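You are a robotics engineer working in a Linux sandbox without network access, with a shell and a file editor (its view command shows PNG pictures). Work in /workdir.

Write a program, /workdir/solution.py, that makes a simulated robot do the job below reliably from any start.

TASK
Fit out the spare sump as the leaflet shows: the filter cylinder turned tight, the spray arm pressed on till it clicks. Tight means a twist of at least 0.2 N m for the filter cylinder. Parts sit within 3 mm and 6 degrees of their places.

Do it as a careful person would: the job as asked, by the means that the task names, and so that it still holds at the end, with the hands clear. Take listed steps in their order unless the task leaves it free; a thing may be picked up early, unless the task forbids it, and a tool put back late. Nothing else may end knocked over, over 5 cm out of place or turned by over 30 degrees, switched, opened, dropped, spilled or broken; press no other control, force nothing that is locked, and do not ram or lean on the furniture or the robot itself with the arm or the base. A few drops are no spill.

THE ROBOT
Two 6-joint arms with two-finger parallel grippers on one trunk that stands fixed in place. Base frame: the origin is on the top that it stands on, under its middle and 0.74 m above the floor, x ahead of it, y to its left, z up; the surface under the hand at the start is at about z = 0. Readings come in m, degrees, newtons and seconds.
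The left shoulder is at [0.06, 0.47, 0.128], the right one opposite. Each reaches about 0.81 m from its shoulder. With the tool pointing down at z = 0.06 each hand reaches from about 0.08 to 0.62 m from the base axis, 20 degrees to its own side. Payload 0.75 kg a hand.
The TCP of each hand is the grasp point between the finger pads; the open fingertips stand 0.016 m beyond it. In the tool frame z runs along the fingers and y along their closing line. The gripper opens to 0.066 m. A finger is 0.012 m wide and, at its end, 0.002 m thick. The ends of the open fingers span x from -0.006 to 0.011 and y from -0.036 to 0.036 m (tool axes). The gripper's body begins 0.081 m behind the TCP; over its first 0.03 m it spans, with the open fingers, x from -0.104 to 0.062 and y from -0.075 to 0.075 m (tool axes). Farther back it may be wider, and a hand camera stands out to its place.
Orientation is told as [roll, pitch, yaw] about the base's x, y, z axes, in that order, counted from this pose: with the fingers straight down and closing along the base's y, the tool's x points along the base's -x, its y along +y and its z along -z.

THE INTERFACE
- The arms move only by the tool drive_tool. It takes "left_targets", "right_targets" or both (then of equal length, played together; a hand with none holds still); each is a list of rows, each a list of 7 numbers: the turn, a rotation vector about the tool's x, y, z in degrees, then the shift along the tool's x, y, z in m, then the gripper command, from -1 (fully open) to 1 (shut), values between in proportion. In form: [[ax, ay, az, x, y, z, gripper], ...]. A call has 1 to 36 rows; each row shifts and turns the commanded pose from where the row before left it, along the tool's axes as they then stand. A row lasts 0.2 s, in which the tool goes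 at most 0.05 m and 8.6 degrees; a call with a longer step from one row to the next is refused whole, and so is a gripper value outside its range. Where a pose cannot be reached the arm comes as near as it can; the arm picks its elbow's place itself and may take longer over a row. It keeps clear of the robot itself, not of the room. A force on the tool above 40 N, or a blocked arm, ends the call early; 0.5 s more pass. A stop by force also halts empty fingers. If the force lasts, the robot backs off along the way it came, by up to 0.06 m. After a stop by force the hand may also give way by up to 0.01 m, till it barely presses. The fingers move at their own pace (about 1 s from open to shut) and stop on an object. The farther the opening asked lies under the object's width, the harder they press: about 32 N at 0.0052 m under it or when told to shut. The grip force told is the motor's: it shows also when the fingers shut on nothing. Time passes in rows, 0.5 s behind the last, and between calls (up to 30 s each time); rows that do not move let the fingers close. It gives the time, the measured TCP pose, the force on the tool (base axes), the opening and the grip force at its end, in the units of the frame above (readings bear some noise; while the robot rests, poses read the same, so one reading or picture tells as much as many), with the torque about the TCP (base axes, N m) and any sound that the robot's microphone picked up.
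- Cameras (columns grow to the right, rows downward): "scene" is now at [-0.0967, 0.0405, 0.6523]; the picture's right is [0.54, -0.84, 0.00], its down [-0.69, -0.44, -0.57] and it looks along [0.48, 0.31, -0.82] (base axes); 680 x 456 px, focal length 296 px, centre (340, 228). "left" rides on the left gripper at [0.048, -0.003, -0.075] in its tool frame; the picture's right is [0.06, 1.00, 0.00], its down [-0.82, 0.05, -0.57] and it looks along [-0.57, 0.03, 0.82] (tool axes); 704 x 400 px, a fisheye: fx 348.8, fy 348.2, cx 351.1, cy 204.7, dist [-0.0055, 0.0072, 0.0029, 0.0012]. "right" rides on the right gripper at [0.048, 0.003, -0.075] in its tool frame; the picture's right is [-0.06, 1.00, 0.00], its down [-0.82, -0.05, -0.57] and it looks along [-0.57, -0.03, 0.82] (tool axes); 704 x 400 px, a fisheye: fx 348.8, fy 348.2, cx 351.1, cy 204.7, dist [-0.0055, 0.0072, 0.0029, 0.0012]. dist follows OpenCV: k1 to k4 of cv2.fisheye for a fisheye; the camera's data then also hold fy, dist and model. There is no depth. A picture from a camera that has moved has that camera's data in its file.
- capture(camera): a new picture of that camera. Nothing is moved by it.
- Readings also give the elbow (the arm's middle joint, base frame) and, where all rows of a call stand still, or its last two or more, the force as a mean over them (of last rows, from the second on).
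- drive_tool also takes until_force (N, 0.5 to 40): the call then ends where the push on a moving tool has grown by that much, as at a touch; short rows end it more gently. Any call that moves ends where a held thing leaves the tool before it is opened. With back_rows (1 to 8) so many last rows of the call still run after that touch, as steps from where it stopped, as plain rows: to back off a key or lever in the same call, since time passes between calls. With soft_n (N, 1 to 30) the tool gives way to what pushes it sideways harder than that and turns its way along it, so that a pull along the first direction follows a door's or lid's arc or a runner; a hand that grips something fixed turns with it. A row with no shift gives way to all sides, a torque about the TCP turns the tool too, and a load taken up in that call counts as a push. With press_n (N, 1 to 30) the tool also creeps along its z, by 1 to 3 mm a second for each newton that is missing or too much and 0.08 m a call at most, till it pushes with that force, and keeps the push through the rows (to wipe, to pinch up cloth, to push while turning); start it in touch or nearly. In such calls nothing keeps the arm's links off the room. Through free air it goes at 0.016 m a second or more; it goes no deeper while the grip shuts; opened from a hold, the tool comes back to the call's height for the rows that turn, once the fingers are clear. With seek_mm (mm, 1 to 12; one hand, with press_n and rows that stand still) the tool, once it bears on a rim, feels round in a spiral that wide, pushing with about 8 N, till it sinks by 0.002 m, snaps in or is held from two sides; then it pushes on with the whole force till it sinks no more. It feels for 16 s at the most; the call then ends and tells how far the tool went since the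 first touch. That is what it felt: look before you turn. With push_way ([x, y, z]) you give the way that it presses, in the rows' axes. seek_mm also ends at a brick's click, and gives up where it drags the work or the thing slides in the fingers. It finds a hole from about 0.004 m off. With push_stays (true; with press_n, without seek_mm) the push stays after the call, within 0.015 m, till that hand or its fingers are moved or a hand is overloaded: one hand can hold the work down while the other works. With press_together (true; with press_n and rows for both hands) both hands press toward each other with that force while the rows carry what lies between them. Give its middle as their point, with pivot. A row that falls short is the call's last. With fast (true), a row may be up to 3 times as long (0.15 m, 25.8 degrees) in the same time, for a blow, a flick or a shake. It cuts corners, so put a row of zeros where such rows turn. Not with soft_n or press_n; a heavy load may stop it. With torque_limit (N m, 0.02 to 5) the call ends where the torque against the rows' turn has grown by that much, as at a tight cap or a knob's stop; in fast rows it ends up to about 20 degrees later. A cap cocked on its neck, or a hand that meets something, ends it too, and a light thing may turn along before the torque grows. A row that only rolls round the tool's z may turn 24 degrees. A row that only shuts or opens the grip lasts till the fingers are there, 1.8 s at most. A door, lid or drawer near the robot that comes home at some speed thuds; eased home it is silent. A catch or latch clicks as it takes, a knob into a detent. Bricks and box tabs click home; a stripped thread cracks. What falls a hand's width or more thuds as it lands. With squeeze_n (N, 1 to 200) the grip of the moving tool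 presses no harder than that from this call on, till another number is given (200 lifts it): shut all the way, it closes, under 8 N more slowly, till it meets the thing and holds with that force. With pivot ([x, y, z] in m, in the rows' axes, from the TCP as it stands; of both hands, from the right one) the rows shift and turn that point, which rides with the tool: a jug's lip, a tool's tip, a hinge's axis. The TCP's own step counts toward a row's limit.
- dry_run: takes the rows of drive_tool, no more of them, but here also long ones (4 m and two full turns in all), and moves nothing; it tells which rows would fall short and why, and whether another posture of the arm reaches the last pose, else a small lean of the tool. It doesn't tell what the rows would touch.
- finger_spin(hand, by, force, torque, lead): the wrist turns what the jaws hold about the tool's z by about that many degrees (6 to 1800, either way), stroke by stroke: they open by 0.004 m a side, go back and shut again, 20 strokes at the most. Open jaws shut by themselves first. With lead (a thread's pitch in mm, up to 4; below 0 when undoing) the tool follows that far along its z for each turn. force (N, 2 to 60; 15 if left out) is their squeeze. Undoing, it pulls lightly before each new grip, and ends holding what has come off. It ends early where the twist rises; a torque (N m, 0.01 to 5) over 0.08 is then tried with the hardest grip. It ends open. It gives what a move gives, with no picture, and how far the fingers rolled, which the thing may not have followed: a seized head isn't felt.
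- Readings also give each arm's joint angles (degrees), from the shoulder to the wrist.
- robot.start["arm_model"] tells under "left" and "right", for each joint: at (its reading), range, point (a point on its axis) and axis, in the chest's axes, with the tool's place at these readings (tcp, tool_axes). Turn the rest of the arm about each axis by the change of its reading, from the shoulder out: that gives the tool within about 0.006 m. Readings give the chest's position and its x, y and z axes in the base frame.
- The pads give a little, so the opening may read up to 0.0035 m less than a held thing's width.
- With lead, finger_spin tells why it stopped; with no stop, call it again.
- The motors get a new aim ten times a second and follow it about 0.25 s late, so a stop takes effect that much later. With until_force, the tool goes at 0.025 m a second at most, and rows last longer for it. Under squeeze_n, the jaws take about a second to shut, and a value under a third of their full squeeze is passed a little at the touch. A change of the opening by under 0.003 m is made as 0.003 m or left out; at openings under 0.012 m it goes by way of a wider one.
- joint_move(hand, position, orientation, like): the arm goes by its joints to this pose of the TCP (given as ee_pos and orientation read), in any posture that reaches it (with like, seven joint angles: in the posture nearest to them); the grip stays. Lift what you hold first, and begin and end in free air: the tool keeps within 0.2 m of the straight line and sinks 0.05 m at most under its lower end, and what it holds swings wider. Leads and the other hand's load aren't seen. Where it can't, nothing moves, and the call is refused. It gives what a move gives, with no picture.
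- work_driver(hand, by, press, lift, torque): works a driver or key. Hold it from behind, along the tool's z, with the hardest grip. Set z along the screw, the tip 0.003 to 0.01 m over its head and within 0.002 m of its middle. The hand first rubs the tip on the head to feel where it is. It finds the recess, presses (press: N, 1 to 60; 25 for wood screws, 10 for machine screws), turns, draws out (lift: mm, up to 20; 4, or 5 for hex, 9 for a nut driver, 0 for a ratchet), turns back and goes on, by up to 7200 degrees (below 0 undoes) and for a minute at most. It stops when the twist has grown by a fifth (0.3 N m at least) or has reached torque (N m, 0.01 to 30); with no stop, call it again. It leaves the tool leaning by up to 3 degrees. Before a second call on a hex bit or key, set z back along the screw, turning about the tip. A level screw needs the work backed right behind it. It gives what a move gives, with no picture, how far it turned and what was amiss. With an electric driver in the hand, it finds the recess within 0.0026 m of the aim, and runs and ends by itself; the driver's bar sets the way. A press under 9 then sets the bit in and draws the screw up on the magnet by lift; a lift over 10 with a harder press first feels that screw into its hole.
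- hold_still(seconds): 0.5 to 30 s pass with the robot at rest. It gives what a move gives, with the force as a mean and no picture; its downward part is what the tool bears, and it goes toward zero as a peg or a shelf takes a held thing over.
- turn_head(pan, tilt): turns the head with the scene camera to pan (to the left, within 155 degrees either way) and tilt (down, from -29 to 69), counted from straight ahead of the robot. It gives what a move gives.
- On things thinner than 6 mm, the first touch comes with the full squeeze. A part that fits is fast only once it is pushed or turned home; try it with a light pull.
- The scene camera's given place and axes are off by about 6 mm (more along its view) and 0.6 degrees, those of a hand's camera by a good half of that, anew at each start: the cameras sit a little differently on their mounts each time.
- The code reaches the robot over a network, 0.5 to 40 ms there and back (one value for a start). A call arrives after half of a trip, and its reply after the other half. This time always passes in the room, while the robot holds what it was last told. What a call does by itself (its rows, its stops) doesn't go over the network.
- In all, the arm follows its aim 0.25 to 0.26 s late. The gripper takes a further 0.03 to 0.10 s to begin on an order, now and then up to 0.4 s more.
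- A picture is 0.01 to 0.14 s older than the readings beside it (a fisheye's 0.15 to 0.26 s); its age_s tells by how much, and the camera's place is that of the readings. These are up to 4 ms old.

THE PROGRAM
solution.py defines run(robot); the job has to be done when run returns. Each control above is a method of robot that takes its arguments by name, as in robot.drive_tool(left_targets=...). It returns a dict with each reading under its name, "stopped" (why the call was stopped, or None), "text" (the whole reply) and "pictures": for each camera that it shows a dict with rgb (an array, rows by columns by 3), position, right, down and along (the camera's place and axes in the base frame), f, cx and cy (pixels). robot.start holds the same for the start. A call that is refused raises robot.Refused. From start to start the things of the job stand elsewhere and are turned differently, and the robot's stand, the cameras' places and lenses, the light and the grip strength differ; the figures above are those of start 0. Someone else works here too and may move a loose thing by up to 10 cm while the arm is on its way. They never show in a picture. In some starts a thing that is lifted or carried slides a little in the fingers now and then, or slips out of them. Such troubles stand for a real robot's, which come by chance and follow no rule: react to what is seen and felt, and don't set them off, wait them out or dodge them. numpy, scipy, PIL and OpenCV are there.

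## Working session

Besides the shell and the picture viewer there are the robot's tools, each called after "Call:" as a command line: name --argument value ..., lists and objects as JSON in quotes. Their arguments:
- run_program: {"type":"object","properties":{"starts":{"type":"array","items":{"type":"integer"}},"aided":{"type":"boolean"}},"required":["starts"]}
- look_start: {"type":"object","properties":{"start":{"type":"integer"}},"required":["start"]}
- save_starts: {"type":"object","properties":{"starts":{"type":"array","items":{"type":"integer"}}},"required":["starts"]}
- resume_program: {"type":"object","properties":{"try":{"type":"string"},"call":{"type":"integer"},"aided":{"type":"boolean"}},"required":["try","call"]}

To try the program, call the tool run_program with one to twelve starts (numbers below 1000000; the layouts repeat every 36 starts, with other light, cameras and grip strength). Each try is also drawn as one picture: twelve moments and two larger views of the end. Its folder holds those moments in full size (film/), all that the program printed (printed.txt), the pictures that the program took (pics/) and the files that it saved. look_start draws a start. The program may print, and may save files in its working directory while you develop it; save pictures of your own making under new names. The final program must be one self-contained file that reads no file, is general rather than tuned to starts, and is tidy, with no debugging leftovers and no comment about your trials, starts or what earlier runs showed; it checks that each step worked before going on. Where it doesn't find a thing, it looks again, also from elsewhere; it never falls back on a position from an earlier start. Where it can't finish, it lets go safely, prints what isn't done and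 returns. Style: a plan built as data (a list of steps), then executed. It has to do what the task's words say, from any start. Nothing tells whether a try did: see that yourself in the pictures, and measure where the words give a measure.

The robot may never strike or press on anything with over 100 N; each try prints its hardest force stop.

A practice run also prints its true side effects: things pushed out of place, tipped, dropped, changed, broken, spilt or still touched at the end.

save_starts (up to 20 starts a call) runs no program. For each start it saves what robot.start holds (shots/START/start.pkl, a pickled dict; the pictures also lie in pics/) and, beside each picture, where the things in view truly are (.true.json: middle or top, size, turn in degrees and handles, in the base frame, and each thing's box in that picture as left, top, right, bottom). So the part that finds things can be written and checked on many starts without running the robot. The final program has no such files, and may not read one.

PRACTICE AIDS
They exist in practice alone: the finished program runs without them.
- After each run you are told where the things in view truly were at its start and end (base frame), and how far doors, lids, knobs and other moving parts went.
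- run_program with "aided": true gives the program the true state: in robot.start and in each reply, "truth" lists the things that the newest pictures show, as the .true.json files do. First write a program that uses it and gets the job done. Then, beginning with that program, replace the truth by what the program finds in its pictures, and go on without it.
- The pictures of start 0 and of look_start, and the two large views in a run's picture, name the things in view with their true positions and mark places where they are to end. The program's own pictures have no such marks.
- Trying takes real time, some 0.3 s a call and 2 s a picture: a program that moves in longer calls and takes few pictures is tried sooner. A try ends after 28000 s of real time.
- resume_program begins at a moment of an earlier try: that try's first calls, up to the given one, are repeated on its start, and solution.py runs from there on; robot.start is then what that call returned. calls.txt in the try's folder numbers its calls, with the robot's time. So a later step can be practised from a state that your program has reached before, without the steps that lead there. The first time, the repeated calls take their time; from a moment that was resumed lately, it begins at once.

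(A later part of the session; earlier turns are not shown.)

```bash
cd /workdir && ls && wc -l src/*.py && cat src/a_head.py src/h_job.py
```

```text
all_ba.pkl
all_ba3.pkl
ba.py
ba2.py
ba3.py
ba_all.py
ba_fing.py
ba_sump.py
cal.pkl
core.py
edgestat.py
exp
fitsio.py
kin0.py
lg.sh
lib0.py
mk.py
mont.py
pics
runs
sd.py
shots
showlog.py
solution.py
src
start0
sump_ba.pkl
t1.py
t10.py
t11.py
t12.py
t13.py
t14.py
t15.py
t16.py
t17.py
t18.py
t2.py
t3.py
t4.py
t5.py
t6.py
t7.py
t8.py
t9.py
tab.py
v
vis0.py
zoomfit.py
  138 src/a_head.py
  236 src/b_shapes.py
  166 src/c_vision.py
   65 src/d_kin.py
  256 src/e_arm.py
  146 src/f_survey.py
  195 src/g_plan.py
  333 src/h_job.py
 1535 total
"""Fit out the spare sump: screen, filter cylinder, strainer basket, bearing ring, spray arm.

The head camera finds the parts roughly. The hand cameras then fit edge models of the parts,
which gives their place relative to the fingers and also calibrates the arms' joint readings.
Lengths are in metres, angles in radians, and a pose is a 4 x 4 matrix in the base frame.
"""
import re
from dataclasses import dataclass
from functools import reduce
from typing import Callable

import cv2
import numpy as np
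from scipy.ndimage import map_coordinates, maximum_filter
from scipy.spatial import cKDTree
from scipy.spatial.transform import Rotation

DEG = np.pi / 180
UP = np.array([0.0, 0.0, 1.0])
ON_TABLE = np.eye(6)[:, [0, 1, 5]]    # the nudges that keep a thing resting as it does


class Trouble(Exception):
    """A step did not work as it should."""


# ---------------------------------------------------------------- poses

def turn(vector):
    return Rotation.from_rotvec(vector).as_matrix()


def turn_vector(matrix):
    return Rotation.from_matrix(matrix).as_rotvec()


def pose(place=(0, 0, 0), axes=None):
    out = np.eye(4)
    out[:3, 3] = place
    if axes is not None:
        out[:3, :3] = axes
    return out


def upright(x, y, z=0.0, yaw=0.0):
    return pose((x, y, z), turn(UP * yaw))


def squared(axes):
    u, _, v = np.linalg.svd(axes)
    return u @ v


def inverse(t):
    return pose(-t[:3, :3].T @ t[:3, 3], t[:3, :3].T)


def carry(t, points):
    return np.asarray(points) @ t[:3, :3].T + t[:3, 3]


def nudged(t, step):
    """The pose shifted by step[:3] and turned in place by step[3:], in base axes."""
    return pose(t[:3, 3] + step[:3], turn(step[3:]) @ t[:3, :3])


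def raised(t, height):
    return pose(t[:3, 3] + UP * height, t[:3, :3])


def backed(tool, distance):
    return tool @ pose((0, 0, -distance))


def offset(start, end):
    """The step for which nudged(start, step) is end."""
    return np.r_[end[:3, 3] - start[:3, 3], turn_vector(end[:3, :3] @ start[:3, :3].T)]


def slid(start, end):
    """The pose nearest to the end that sliding on the table leads to from the start."""
    axes = end[:3, :3] @ start[:3, :3].T
    yaw = np.arctan2(axes[1, 0] - axes[0, 1], axes[0, 0] + axes[1, 1])
    return nudged(start, ON_TABLE @ np.r_[end[:2, 3] - start[:2, 3], yaw])


def shifted_nudge(lever):
    """The matrix that turns a nudge of a body into that of a point riding on it at this lever."""
    out = np.eye(6)
    out[:3, 3:] = np.cross(np.eye(3), lever).T
    return out


def spread(*deviations):
    return np.diag(np.square(deviations))


def yaw_of(t):
    return np.arctan2(t[1, 0], t[0, 0])


def bearing(start, end):
    return np.arctan2(end[1] - start[1], end[0] - start[0])


def lean_of(t):
    return np.arccos(np.clip(t[2, 2], -1, 1))


def wrapped(angle, period=2 * np.pi):
    return (angle + period / 2) % period - period / 2


def length(vector):
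    return np.linalg.norm(vector, axis=-1)


def unit(vector):
    return vector / (length(vector)[..., None] + 1e-12)


def grid(*axes):
    return np.stack(np.meshgrid(*axes, indexing="ij"), -1).reshape(-1, len(axes))


def span(half, step):
    count = int(np.ceil(half / step - 1e-9))
    return np.arange(-count, count + 1) * step


def yawings(half, step):
    """Turns about the vertical, as rotation vectors."""
    return UP * span(half, step)[:, None]


def block(*sides, step=0.015):
    """Points all through a box, given its (low, high) along each axis."""
    return grid(*(np.linspace(low, high, int(np.ceil((high - low) / step)) + 1) for low, high in sides))
# ---------------------------------------------------------------- the job

PECKS = [radius * np.array([np.cos(angle), np.sin(angle), 0])
         for radius, count in ((0.0, 2), (0.001, 5), (0.002, 7))
         for angle in np.arange(count) * 4 * np.pi / count]
THREAD_PITCH = 0.005
TIGHT = 0.5         # N m as read, which includes the thread's and the wrist's friction
HARDEST_PRESS = 34  # N


class Job:
    """The robot's skills. The fitter is the arm nearer to the sump; the other only hands on."""

    def __init__(self, robot):
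        self.robot = robot
        self.arms = [Arm(robot, side) for side in ("left", "right")]
        self.bench = Bench()
        self.planner = Planner(self.bench)
        self.fitter = None

    # ---- getting about and looking

    def travel(self, arm, goal):
        arm.follow(self.planner.route(arm, goal))

    def park(self, arm):
        """Take the hand up and aside, out of the head's view of the work."""
        outward = np.sign(arm.linkage.shoulder[1])
        goal = pose((0.26, outward * 0.54, 0.30), hand_axes(outward * 20 * DEG))
        if length(offset(arm.tool, goal)[:3]) < 0.04:
            return
        arm.opening = WIDEST
        if self.bench.clutter is None:
            arm.follow(arm.sweep([arm.linkage.posture(goal)]))
        else:
            self.travel(arm, goal)

    def look_round(self, shape):
        """Look at the bench from the head, from several sides if need be, till the shape shows."""
        for arm in self.arms:
            self.park(arm)
        for pan, tilt in ((0, 54), (25, 60), (-25, 60)):
            self.robot.turn_head(pan=pan, tilt=tilt)
            self.robot.hold_still(seconds=0.5)
            self.bench.update(Survey(self.robot.capture(camera="scene")["pictures"]["scene"]))
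            if shape in self.bench.places:
                return
        raise Trouble(f"the {shape.name} is nowhere to be seen")

    def in_the_way(self, arm, shape):
        """What may hide the shape from the hand's camera."""
        held = [] if arm.load is None else [(arm.load.shape, arm.tool @ arm.load.place)]
        return [(other, place) for other, place in self.bench.things(arm.load and arm.load.shape) + held
                if other is not shape]

    def see_sump(self, view, reach=0.004, turns=UNTURNED):
        arm = self.fitter
        self.bench.found_at(SUMP, arm.sump)
        seen = arm.locate(view, SUMP, arm.sump, reach, self.in_the_way(arm, SUMP), turns)
        self.bench.found_at(SUMP, arm.sump)
        return seen

    def get_bearings(self):
        """Find the sump, and calibrate the fitter's arm by looking at it from three sides."""
        self.bench.places.pop(SUMP, None)
        self.look_round(SUMP)
        sump = self.bench.places[SUMP]
        arm = self.fitter = min(self.arms, key=lambda arm: length(arm.linkage.shoulder - sump[:3, 3]))
        arm.sump = sump
        ahead = bearing(arm.linkage.shoulder, sump[:3, 3])
        turns = grid(span(3 * DEG, 3 * DEG), span(3 * DEG, 3 * DEG), span(8 * DEG, 4 * DEG))
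        for aside, height, reach in ((0, 0.22, 0.04), (55, 0.2, 0.015), (-55, 0.19, 0.008)):
            yaw = ahead + aside * DEG
            self.travel(arm, upright(*arm.sump[:2, 3], height, yaw) @ pose((-0.04, 0, 0), TOOL_DOWN))
            if self.see_sump(arm.picture(), reach, turns) is None:
                raise Trouble("the hand's camera doesn't show the sump")
            turns = turns / 2

    # ---- taking and putting down

    def sight(self, arm, shape, reach, turns=UNTURNED):
        """Find a loose part with the hand's camera."""
        guess = self.bench.places[shape]
        place = arm.locate(arm.picture(), shape, guess, reach, self.in_the_way(arm, shape), turns)
        if place is None:
            self.bench.missed_at(shape)
            raise Trouble(f"the {shape.name} isn't where it was")
        self.bench.found_at(shape, slid(guess, place))
        return place

    def approach(self, shape):
        """Bring a hand over the part; gives the hold and whether the part is set in with it."""
        for _ in range(4):
            expected = self.bench.places[shape]
            hold, direct = self.planner.choose_hold(shape, self.fitter, self.arms)
            for arm in self.arms:
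                if arm is not hold.arm:
                    self.park(arm)
            hold.arm.opening = hold.grip.opening
            self.travel(hold.arm, backed(expected @ hold.tool, STAND_OFFS[0]))
            turns = yawings(*{SCREEN: (np.pi, 4 * DEG), BASKET: (np.pi / 2, 10 * DEG),
                              SPRAY_ARM: (8 * DEG, 2 * DEG)}.get(shape, (0, 1)))
            surprise = offset(expected, self.sight(hold.arm, shape, 0.035, turns))
            if length(surprise[:2]) < 0.025 and abs(surprise[5]) < 10 * DEG:
                return hold, direct
        raise Trouble(f"the {shape.name} is never where it is expected")

    def take(self, shape, hold):
        """Close in on the part, looking as the hand comes nearer, then grip and lift it."""
        arm, place = hold.arm, self.bench.places[shape]
        for stand_off in STAND_OFFS[1:]:
            arm.move(backed(place @ hold.tool, stand_off))
            place = self.sight(arm, shape, 0.008)
        grasp = place @ hold.tool
        arm.settle(backed(grasp, STAND_OFFS[-1]))
        arm.move(backed(grasp, 0.01), 0.006)
        arm.move(grasp, 0.004)
        arm.settle(grasp, 0.0015)
        arm.set_opening(SHUT)
        if abs(arm.gap - hold.grip.width) > 0.004:
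            arm.set_opening(hold.grip.opening)
            arm.move(backed(arm.tool, 0.06))
            self.bench.places.pop(shape)
            raise Trouble(f"the fingers didn't close on the {shape.name}")
        place = arm.locate(arm.picture(), shape, place, 0.003, self.in_the_way(arm, shape))
        seen = hold.load(shape).place if place is None else inverse(arm.tool) @ place
        centred = pose(-np.eye(3)[1] * carry(seen, hold.grip.middle)[1]) @ seen
        arm.load = Load(shape, centred, arm.gap)
        self.bench.places.pop(shape)
        arm.move(raised(arm.tool, 0.05), 0.01)

    def put_down(self, arm):
        """Stand the load on a free spot of the table and draw the hand back."""
        shape = arm.load.shape
        spot = self.planner.free_spot(arm, arm.load, self.fitter)
        self.travel(arm, raised(spot, 0.04) @ inverse(arm.load.place))
        self.watch_load(arm, arm.picture())
        tool = spot @ inverse(arm.load.place)
        arm.move(raised(tool, 0.014), 0.008)
        if not arm.lower(tool, tool[2, 3] - 0.015, 0.003, 0.002):
            raise Trouble(f"the {shape.name} doesn't come to stand")
        arm.move(raised(arm.tool, 0.002), 0.002)
        place = arm.release()
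        self.bench.places[shape] = upright(*place[:2, 3], 0, yaw_of(place))
        arm.move(backed(arm.tool, 0.07), 0.01)

    def fetch(self, shape):
        """Get the part into the fitter's hand, by way of a free spot if it lies awkwardly."""
        if shape not in self.bench.places:
            self.look_round(shape)
        for _ in range(3):
            hold, direct = self.approach(shape)
            self.take(shape, hold)
            if direct:
                return
            self.put_down(hold.arm)
        raise Trouble(f"the {shape.name} can't be taken as it must be held")

    # ---- fitting

    def watch_load(self, arm, view):
        """Take up a slide of the load in the fingers."""
        seen = arm.measure_load(view, self.in_the_way(arm, arm.load.shape))
        if seen is not None:
            slide = offset(arm.load.place, seen)
            arm.load.place = nudged(arm.load.place, slide * (0.3 if length(slide[:3]) < 0.001 else 1.0))

    def set_in(self):
        """Lower the held part into its seat, feeling round for the way in if it catches."""
        arm, part = self.fitter, PARTS[self.fitter.load.shape]
        self.bench.found_at(SUMP, arm.sump)
        seat = part.seat @ upright(0, 0, 0, self.planner.seating(arm, arm.load)[0])
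        sump = arm.sump

        def tool_at(height, aside=0.0):
            """The hand's pose that holds the part's foot this high over the sump's foot."""
            return pose(aside) @ raised(sump @ seat, height - seat[2, 3]) @ inverse(arm.load.place)

        def look():
            view = arm.picture()
            self.watch_load(arm, view)
            seen = self.see_sump(view)
            return arm.sump if seen is None else seen

        self.travel(arm, tool_at(part.clear + 0.025))
        sump = look()
        arm.move(tool_at(part.clear + 0.01), 0.006)
        if part.clear > part.mouth + 0.01:
            sump = look()
            arm.settle(tool_at(part.clear + 0.006), 0.001)
            if arm.lower(tool_at(part.mouth), tool_at(part.mouth + 0.01)[2, 3], 0.006):
                raise Trouble(f"the {part.shape.name} catches on the spindle")
        for aside in PECKS:
            sump = look()
            arm.settle(tool_at(part.mouth + 0.006, aside))
            above = arm.aim
            if not arm.lower(tool_at(part.mouth, aside), tool_at(part.mouth - 0.004)[2, 3], 0.0025):
                arm.lower(tool_at(part.mouth, aside), tool_at(seat[2, 3] - 0.008)[2, 3], leeway=0.0015)
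            if arm.tool[2, 3] < tool_at(seat[2, 3] + part.play)[2, 3]:
                arm.move(raised(arm.tool, 0.0015), 0.002)
                return
            arm.go_back(raised(above, 0.003))
        raise Trouble(f"the {part.shape.name} doesn't go in")

    def inspect(self, shape):
        """The pose of a fitted part in the sump's frame, as the hand's camera shows it, or None."""
        arm = self.fitter
        view = arm.picture()
        sump = self.see_sump(view)
        sump = arm.sump if sump is None else sump
        expected, others = self.bench.places[shape], self.in_the_way(arm, shape)
        start, _ = view.search(shape, expected, 0.003, 0.006, others=others)[0]
        fit = view.refine(shape, start, spread(0.001, 0.001, 0.004, 2 * DEG, 2 * DEG, 5 * DEG), others, expected)
        return inverse(sump) @ fit.pose if fit.good else None

    def fit(self, shape):
        """Fetch a part, set it in, let go and see that it sits."""
        arm, part = self.fitter, PARTS[shape]
        self.fetch(shape)
        self.set_in()
        left = inverse(arm.sump) @ arm.release()
        self.bench.places[shape] = arm.sump @ upright(*part.seat[:2, 3], left[2, 3], yaw_of(left))
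        self.bench.fitted.append(shape)
        arm.move(backed(arm.tool, 0.065), 0.008)
        arm.opening = WIDEST
        self.inspect(shape)

    def tighten(self):
        """Turn the cylinder clockwise, stroke by stroke, until the twist has risen."""
        arm, grip = self.fitter, PARTS[CYLINDER].grips[0]
        height = self.bench.places[CYLINDER][2, 3] + grip.middle[2] + PAD_MIDDLE[2]
        axis = arm.sump @ upright(BORE_X, 0, height)
        yaws = self.planner.stroke(arm, axis)

        def tool_at(yaw):
            return axis @ pose(axes=hand_axes(yaw)) @ pose((-0.001, 0, 0))

        self.travel(arm, raised(tool_at(yaws[0]), 0.04))
        seen = self.see_sump(arm.picture())
        axis = (arm.sump if seen is None else seen) @ upright(BORE_X, 0, height)
        arm.settle(raised(tool_at(yaws[0]), 0.015))
        arm.move(tool_at(yaws[0]), 0.005)
        notch = pose((0, 0, THREAD_PITCH / 240), turn(UP * 1.5 * DEG))
        for _ in range(8):
            arm.settle(tool_at(yaws[0]))
            arm.set_opening(SHUT)
            if abs(arm.gap - grip.width) > 0.004:
                raise Trouble("the fingers didn't close on the filter cylinder")
            arm.drive([notch @ notch] * (5 * len(yaws) - 5), torque_limit=0.25)
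            for _ in range(30 if arm.reply["stopped"] else 0):
                if arm.torque[2] < TIGHT:
                    arm.drive([notch])
            tight = arm.torque[2] > TIGHT
            arm.drive([inverse(notch)] * int(tight))
            arm.set_opening(WIDEST)
            if tight:
                self.bench.places[CYLINDER] = arm.sump @ PARTS[CYLINDER].seat
                arm.move(raised(arm.tool, 0.06), 0.008)
                self.inspect(CYLINDER)
                return
            axis = raised(axis, -THREAD_PITCH * len(yaws) / 24 * (axis[2, 3] > height - 0.003))
            arm.move(tool_at(yaws[0]), 0.02)
        raise Trouble("the filter cylinder doesn't get tight")

    def press_home(self):
        """Press on the spray arm's hub with shut fingers until it clicks."""
        arm = self.fitter
        top = self.bench.places[SPRAY_ARM] @ pose((0, 0, 0.026))
        tools = [top @ pose(axes=hand_axes(yaw)) @ pose((-0.0035, 0, -0.016)) for yaw in ALL_ROUND]
        tool = min(tools, key=lambda tool: self.planner.cost(arm, [tool], SHUT, SPRAY_ARM)
                   + 0.1 * length(offset(arm.tool, tool)[3:]))
        arm.opening = SHUT
        self.travel(arm, raised(tool, 0.03))
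        arm.settle(raised(tool, 0.008))
        arm.lower(tool, tool[2, 3] - 0.015, 0.003)
        for _ in range(25):
            if not arm.heard_click and arm.force[2] < HARDEST_PRESS:
                arm.move(raised(arm.tool, -0.002), 0.001)
        arm.opening = WIDEST
        arm.move(raised(arm.tool, 0.05), 0.008)
        self.inspect(SPRAY_ARM)

    def clear_hands(self):
        for arm in self.arms:
            self.park(arm)

    def recover(self):
        """After a trouble: put down what is held and lift the hands off the work."""
        for arm in self.arms:
            if arm.load is not None:
                arm.move(raised(arm.tool, max(0.0, 0.2 - arm.tool[2, 3])), 0.008)
                self.put_down(arm)


@dataclass
class Step:
    what: str
    skill: Callable
    arguments: tuple = ()


PLAN = [
    Step("find the sump", Job.get_bearings),
    Step("lay the flat filter screen into the sump", Job.fit, (SCREEN,)),
    Step("set the filter cylinder into the bore", Job.fit, (CYLINDER,)),
    Step("turn the filter cylinder tight", Job.tighten),
    Step("set the strainer basket into the cylinder", Job.fit, (BASKET,)),
    Step("put the bearing ring over the spindle", Job.fit, (RING,)),
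    Step("put the spray arm on the spindle", Job.fit, (SPRAY_ARM,)),
    Step("press the spray arm on till it clicks", Job.press_home),
    Step("take the hands clear", Job.clear_hands),
]
ATTEMPTS = 5


def carry_out(job, step):
    for _ in range(ATTEMPTS):
        try:
            step.skill(job, *step.arguments)
            return True
        except Trouble as trouble:
            print(f"Trouble as I try to {step.what}: {trouble}.")
            job.recover()
    return False


def run(robot):
    job = Job(robot)
    for number, step in enumerate(PLAN):
        if not carry_out(job, step):
            print("Not done: " + "; ".join(rest.what for rest in PLAN[number:]) + ".")
            return
    print("The sump is fitted out.")
```

```bash
cd /workdir && cat src/e_arm.py src/d_kin.py
```

```text
# ---------------------------------------------------------------- moving an arm

WIDEST = 0.066
SHUT = 0.0
JITTER = np.array([0.05, 0.05, 0.08, 0.1, 0.1, 0.2]) * DEG
SLACK_DOUBT = np.array([1.2, 1.2, 1.2, 2.5, 2.0, 2.0]) * DEG
MODEL_DOUBT = spread(*[0.0013] * 3, *[0.4 * DEG] * 3)
PAD_MIDDLE = (0.003, 0, 0.008)
STRAINED = 22.0
TOUCH = 4.5    # newtons beyond the joints' friction


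@dataclass
class Load:
    """What the fingers hold."""
    shape: Shape
    place: np.ndarray    # in the tool frame
    width: float


class Arm:
    """One arm with its gripper and camera. Poses are true ones, as well as they are known.

    The joints stand off their readings by a slack. It is estimated, together with the sump's
    place as this arm sees it, by a Kalman filter that every fitted picture feeds.
    """

    def __init__(self, robot, side):
        self.robot, self.side = robot, side
        self.linkage = Linkage(robot.start, side)
        self.slack = np.zeros(6)
        self.sump = None
        self.doubt = spread(*SLACK_DOUBT, 0.015, 0.015, 5 * DEG)
        self.heading = np.zeros(6)
        self.opening = WIDEST
        self.load = None
        self.mounts = []
        self.drags = [1.5] * 5    # upward forces that were read on the way down through free air
        self.heard_click = False
        self.take_reading(robot.start)
        self.aim = self.told_tool    # the commanded pose

    def take_reading(self, reply):
        told = {key[len(self.side) + 1:]: value for key, value in reply.items()
                if key.startswith(self.side)}
        axes = Rotation.from_euler("xyz", told["orientation"], degrees=True).as_matrix()
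        self.told_tool = pose(told["ee_pos"], axes @ TOOL_DOWN)
        joints = np.radians(told["joint angles"])[MOVING_JOINTS]
        finer = self.linkage.solve(self.told_tool, joints)
        self.told_joints = joints if finer is None else finer
        self.gap = told["finger_gap"]
        self.force, self.torque = np.array(told["ft_force"]), np.array(told["torque"])
        self.reply = reply
        self.heard_click |= bool(re.search(r"heard:.*(snap|click)", reply["text"]))

    @property
    def joints(self):
        return self.told_joints + self.slack

    @property
    def tool(self):
        return self.linkage.forward(self.joints)[0]

    def drive(self, steps, **options):
        """Play these steps, each a pose relative to the one before."""
        grip = float(np.clip(1 - 2 * self.opening / WIDEST, -1, 1))
        rows = [[*np.degrees(turn_vector(step[:3, :3])).tolist(), *step[:3, 3].tolist(), grip]
                for step in steps]
        self.aim = reduce(np.matmul, steps, self.aim)
        for first in range(0, len(rows), 36):
            targets = {self.side + "_targets": rows[first:first + 36]}
            self.take_reading(self.robot.drive_tool(**targets, **options))
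            if self.reply["stopped"]:
                self.aim, self.heading = self.told_tool, np.zeros(6)
                break
        self.check_load()
        if self.reply["stopped"] and not options:
            raise Trouble(f"the {self.side} arm was stopped ({self.reply['stopped']})")

    def check_load(self):
        if self.load is not None and self.gap < self.load.width - 0.005:
            name, self.load = self.load.shape.name, None
            raise Trouble(f"the {name} slipped out of the fingers")

    def follow(self, path):
        """Go through these close-set postures, each joint's aim leading it by its stiction."""
        joints = self.joints
        reach = length(self.tool[:2, 3] - self.linkage.shoulder[:2])
        stiction = np.array([0.26, 0.04 + 1.2 * reach, 0.28, 0.08, 0.12, 0.24]) * DEG
        aims = []
        for ahead in (joints, *path):
            moving = abs(ahead - joints) > JITTER
            self.heading, joints = np.where(moving, np.sign(ahead - joints), self.heading), ahead
            aims.append(self.linkage.forward(joints - self.slack + self.heading * stiction)[0])
        self.drive([inverse(before) @ after for before, after in zip(aims, aims[1:])])

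    def move(self, target, stride=0.02):
        """Take the tool to the target along a straight line."""
        start, path = self.tool, [self.joints]
        way = offset(start, target)
        count = max(length(way[:3]) / stride, length(way[3:]) / min(6 * DEG, 5 * stride))
        for share in np.linspace(0, 1, int(count) + 2)[1:]:
            path.append(self.linkage.solve(nudged(start, share * way), path[-1]))
            if path[-1] is None:
                raise Trouble(f"the {self.side} arm can't reach that far")
        self.follow(path[1:])

    def sweep(self, postures):
        """Close-set postures along straight lines in joint space, from the present one on."""
        path = [self.joints]
        for goal in postures:
            slope = self.linkage.forward((path[-1] + goal) / 2)[1] * (goal - path[-1])
            count = max(length(slope[:3].sum(1)) / 0.025, length(slope[3:].sum(1)) / (5.5 * DEG),
                        abs(goal - path[-1]).max() / (5.5 * DEG))
            path.extend(np.linspace(path[-1], goal, int(count) + 2)[1:])
        return path[1:]

    def settle(self, target, within=0.0007):
        """Correct the hand's pose until the readings say that it has arrived."""
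        for _ in range(8):
            miss = offset(self.tool, target)
            if max(length(miss[:2]), abs(miss[2]) / 2, length(miss[3:]) / 15) < within:
                return
            if length(self.force) > STRAINED:
                raise Trouble(f"something is in the {self.side} hand's way")
            self.move(target, 0.01)

    def lower(self, line, floor, step=0.004, leeway=0.0):
        """Go down the vertical of this pose to the floor; True if the hand bears on something first.

        leeway: how far it lets itself be led off the line.
        """
        for _ in range(int((self.tool[2, 3] - floor) / step * 2) + 4):
            aside = (self.tool[:3, 3] - line[:3, 3]) * (1, 1, 0)
            target = pose(aside * min(1.0, leeway / (length(aside) + 1e-9))) @ line
            target[2, 3] = max(self.tool[2, 3] - step, floor - 0.001)
            self.move(target, 0.002)
            if self.force[2] > np.median(self.drags[-9:]) + TOUCH or length(self.force) > STRAINED:
                return True
            self.drags.append(self.force[2])
            if self.tool[2, 3] < floor:
                return False
        return True

    def go_back(self, aim):
        """Return to a pose that was commanded before, which also takes all strain off the arm."""
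        way = offset(np.eye(4), inverse(self.aim) @ aim)
        count = int(max(length(way[:3]) / 0.005, length(way[3:]) / (3 * DEG))) + 1
        poses = [nudged(np.eye(4), way * share) for share in np.linspace(0, 1, count + 1)]
        before = self.joints
        self.drive([inverse(first) @ second for first, second in zip(poses, poses[1:])])
        self.heading = np.where(abs(self.joints - before) > JITTER, np.sign(self.joints - before), 0)

    def set_opening(self, opening):
        self.opening = opening
        self.drive([np.eye(4)] * 3)

    def release(self):
        """Open the fingers just clear of what they hold; gives the pose at which it is left."""
        load, self.load = self.load, None
        place = self.tool @ load.place
        self.set_opening(min(WIDEST, load.width + 0.012))
        return place

    def room_taken(self, joints, gap, load):
        """Points on the hand, its load and the forearm at this posture, with their radii."""
        tool, _, axles = self.linkage.forward(joints)
        finger = FINGER_POINTS + (0, gap / 2, 0)
        points = [HAND_POINTS, finger, finger * (1, -1, 1)]
        if load is not None:
            points.append(carry(load.place, load.shape.corners))
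        points = carry(tool, np.concatenate(points))
        forearm = np.linspace(axles[ELBOW], axles[4], 12)[4:]
        return np.r_[points, forearm], np.r_[np.zeros(len(points)), [FOREARM_RADIUS] * len(forearm)]

    def picture(self):
        """A view from the hand's camera, taken at rest."""
        self.take_reading(self.robot.hold_still(seconds=0.5))
        self.check_load()
        view = View(self.robot.capture(camera=self.side)["pictures"][self.side])
        if self.load is None and len(self.mounts) < 4:
            self.find_mount(view)
        view.camera = self.tool @ self.mount
        for piece in FINGER_PIECES:
            for way in (1, -1):
                view.cover(carry(self.tool, (piece + (0, self.gap / 2, 0)) * (1, way, 1)), 4)
        return view

    def find_mount(self, view):
        """Note where the camera truly sits on the hand, from how it sees the open fingers."""
        fingers = finger_shape(self.gap)
        place, _ = view.search(fingers, self.told_tool, 0.012, 0.018)[0]
        fit = view.refine(fingers, place, spread(*[0.005] * 3, *[0.35 * DEG] * 3),
                          expected=self.told_tool)
        if fit.good:
            self.mounts.append(inverse(fit.pose) @ view.camera)
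        elif not self.mounts:
            raise Trouble(f"the {self.side} camera doesn't show the fingers")

    @property
    def mount(self):
        first = self.mounts[0]
        return nudged(first, np.median([offset(first, mount) for mount in self.mounts], 0))

    def sighting(self, place, fixed):
        """How the seen pose of a thing depends on the filter's state, and its covariance."""
        tool, slope, _ = self.linkage.forward(self.joints)
        lever = shifted_nudge(place[:3, 3] - tool[:3, 3])
        link = np.c_[-lever @ slope, ON_TABLE * fixed]
        doubt = link @ self.doubt @ link.T + lever @ MODEL_DOUBT @ lever.T
        if not fixed:
            doubt += ON_TABLE @ spread(0.02, 0.02, 0.3) @ ON_TABLE.T
        return link, doubt

    def learn(self, view, fit, expected, fixed):
        """Feed a fit to the filter; gives the fitted pose as the corrected arm sees it."""
        link, doubt = self.sighting(expected, fixed)
        gain = self.doubt @ link.T @ np.linalg.inv(doubt)
        left_over = np.linalg.inv(fit.information + np.linalg.inv(doubt))
        change = gain @ offset(expected, fit.pose)
        self.doubt = self.doubt - gain @ (doubt - left_over) @ gain.T
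        self.slack = self.slack + change[:6]
        if self.sump is not None:
            self.sump = nudged(self.sump, ON_TABLE @ change[6:])
        seen = inverse(view.camera) @ fit.pose
        view.camera = self.tool @ self.mount
        return view.camera @ seen

    def locate(self, view, shape, guess, reach, others, turns=UNTURNED):
        """The pose of the sump or of a thing that rests on the table near the guess, or None."""
        fixed = shape is SUMP
        blur = np.sqrt(self.sighting(guess, fixed)[1][2, 2])
        fits = []
        for start, _ in view.search(shape, guess, reach, 2 * blur * (blur > 0.003), turns, others)[:5]:
            expected = guess if fixed else slid(guess, start)
            doubt = self.sighting(expected, fixed)[1]
            fits.append((view.refine(shape, start, doubt, others, expected), expected))
        fit, expected = max(fits, key=lambda item: item[0].count)
        if not fit.good:
            return None
        place = self.learn(view, fit, expected, fixed)
        if not shape.period:
            place = place @ upright(0, 0, 0, -yaw_of(inverse(guess) @ place))
        return place

    def measure_load(self, view, others):
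        """Where the load sits in the tool frame, as far as it can slide between flat pads."""
        shape, tool = self.load.shape, self.tool
        expected = tool @ self.load.place
        to_base = shifted_nudge(expected[:3, 3] - carry(tool, PAD_MIDDLE)) @ np.kron(np.eye(2), tool[:3, :3])
        doubt = to_base @ spread(0.003, 0.0005, 0.003, 0.5 * DEG, 6 * DEG, DEG) @ to_base.T
        swings = tool[:3, 1] * span(30 * DEG, 5 * DEG)[:, None]
        starts = [expected] + [start for start, _ in view.search(shape, expected, 0.016, 0.006, swings, others)[:3]]
        fits = [view.refine(shape, start, doubt, others, expected) for start in starts]
        fit = max(fits, key=lambda fit: fit.count * (1.15 if fit is fits[0] else 1))
        return inverse(tool) @ fit.pose if fit.good else None
# ---------------------------------------------------------------- the arms' geometry

MOVING_JOINTS = [0, 1, 3, 4, 5, 6]
ELBOW = 2
TOOL_DOWN = np.diag([-1.0, 1.0, -1.0])
EASY_POSTURE = np.array([0, 10, 75, 0, 95, 0]) * DEG
LONGEST_REACH = 0.597    # from the shoulder to the wrist, with the elbow still bent
WRIST_BEHIND = 0.2


def hand_axes(yaw, tilt=0.0):
    """Fingers down, turned about the vertical, then tipped forward about their closing line."""
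    return turn(UP * yaw) @ TOOL_DOWN @ turn((0, -tilt, 0))


class Linkage:
    """Forward and inverse kinematics of one arm."""

    def __init__(self, start, side):
        model = start["arm_model"][side]
        chest = pose(start["chest position"], np.array(start["chest axes"]).T)
        self.home = np.radians(model["at"])[MOVING_JOINTS]
        self.limits = np.radians(model["range"])[MOVING_JOINTS]
        self.points = carry(chest, np.array(model["point"])[MOVING_JOINTS])
        self.axes = unit(np.array(model["axis"])[MOVING_JOINTS] @ chest[:3, :3].T)
        self.tool = chest @ pose(model["tcp"], squared(np.array(model["tool_axes"]).T))
        self.shoulder = self.points[1]

    def forward(self, joints):
        """The tool's pose, its nudge for a turn of each joint, and where the joints are."""
        link, links = np.eye(4), []
        for point, turned in zip(self.points, turn(self.axes * (joints - self.home)[:, None])):
            links.append(link)
            link = link @ pose(point - turned @ point, turned)
        tool, links = link @ self.tool, np.array(links)
        axes = (links[:, :3, :3] @ self.axes[..., None])[..., 0]
        points = (links[:, :3, :3] @ self.points[..., None])[..., 0] + links[:, :3, 3]
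        return tool, np.c_[np.cross(axes, tool[:3, 3] - points), axes].T, points

    def solve(self, target, joints):
        """The joint angles near the given ones that reach the target, or None."""
        for _ in range(25):
            tool, slope, _ = self.forward(joints)
            miss = offset(tool, target)
            if length(miss) < 1e-5:
                return joints
            step = slope.T @ np.linalg.solve(slope @ slope.T + 1e-5 * np.eye(6), miss)
            joints = joints + step * min(1, 0.5 / abs(step).max())
        return None

    def posture(self, target):
        """The elbow-up joint angles that reach the target well within their ranges, or None."""
        wrist = backed(target, WRIST_BEHIND)[:3, 3]
        if length(wrist - self.shoulder) > LONGEST_REACH:
            return None
        joints = EASY_POSTURE.copy()
        joints[0] = bearing(self.shoulder, wrist) * self.axes[0, 2]
        tool, slope, _ = self.forward(joints)
        joints[5] = offset(tool, target)[3:] @ slope[3:, 5]
        joints = self.solve(target, joints)
        if joints is None:
            return None
        joints = wrapped(joints)
        spare = np.minimum(joints - self.limits[:, 0], self.limits[:, 1] - joints)
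        return joints if spare.min() > 8 * DEG and joints[ELBOW] > 25 * DEG else None
```

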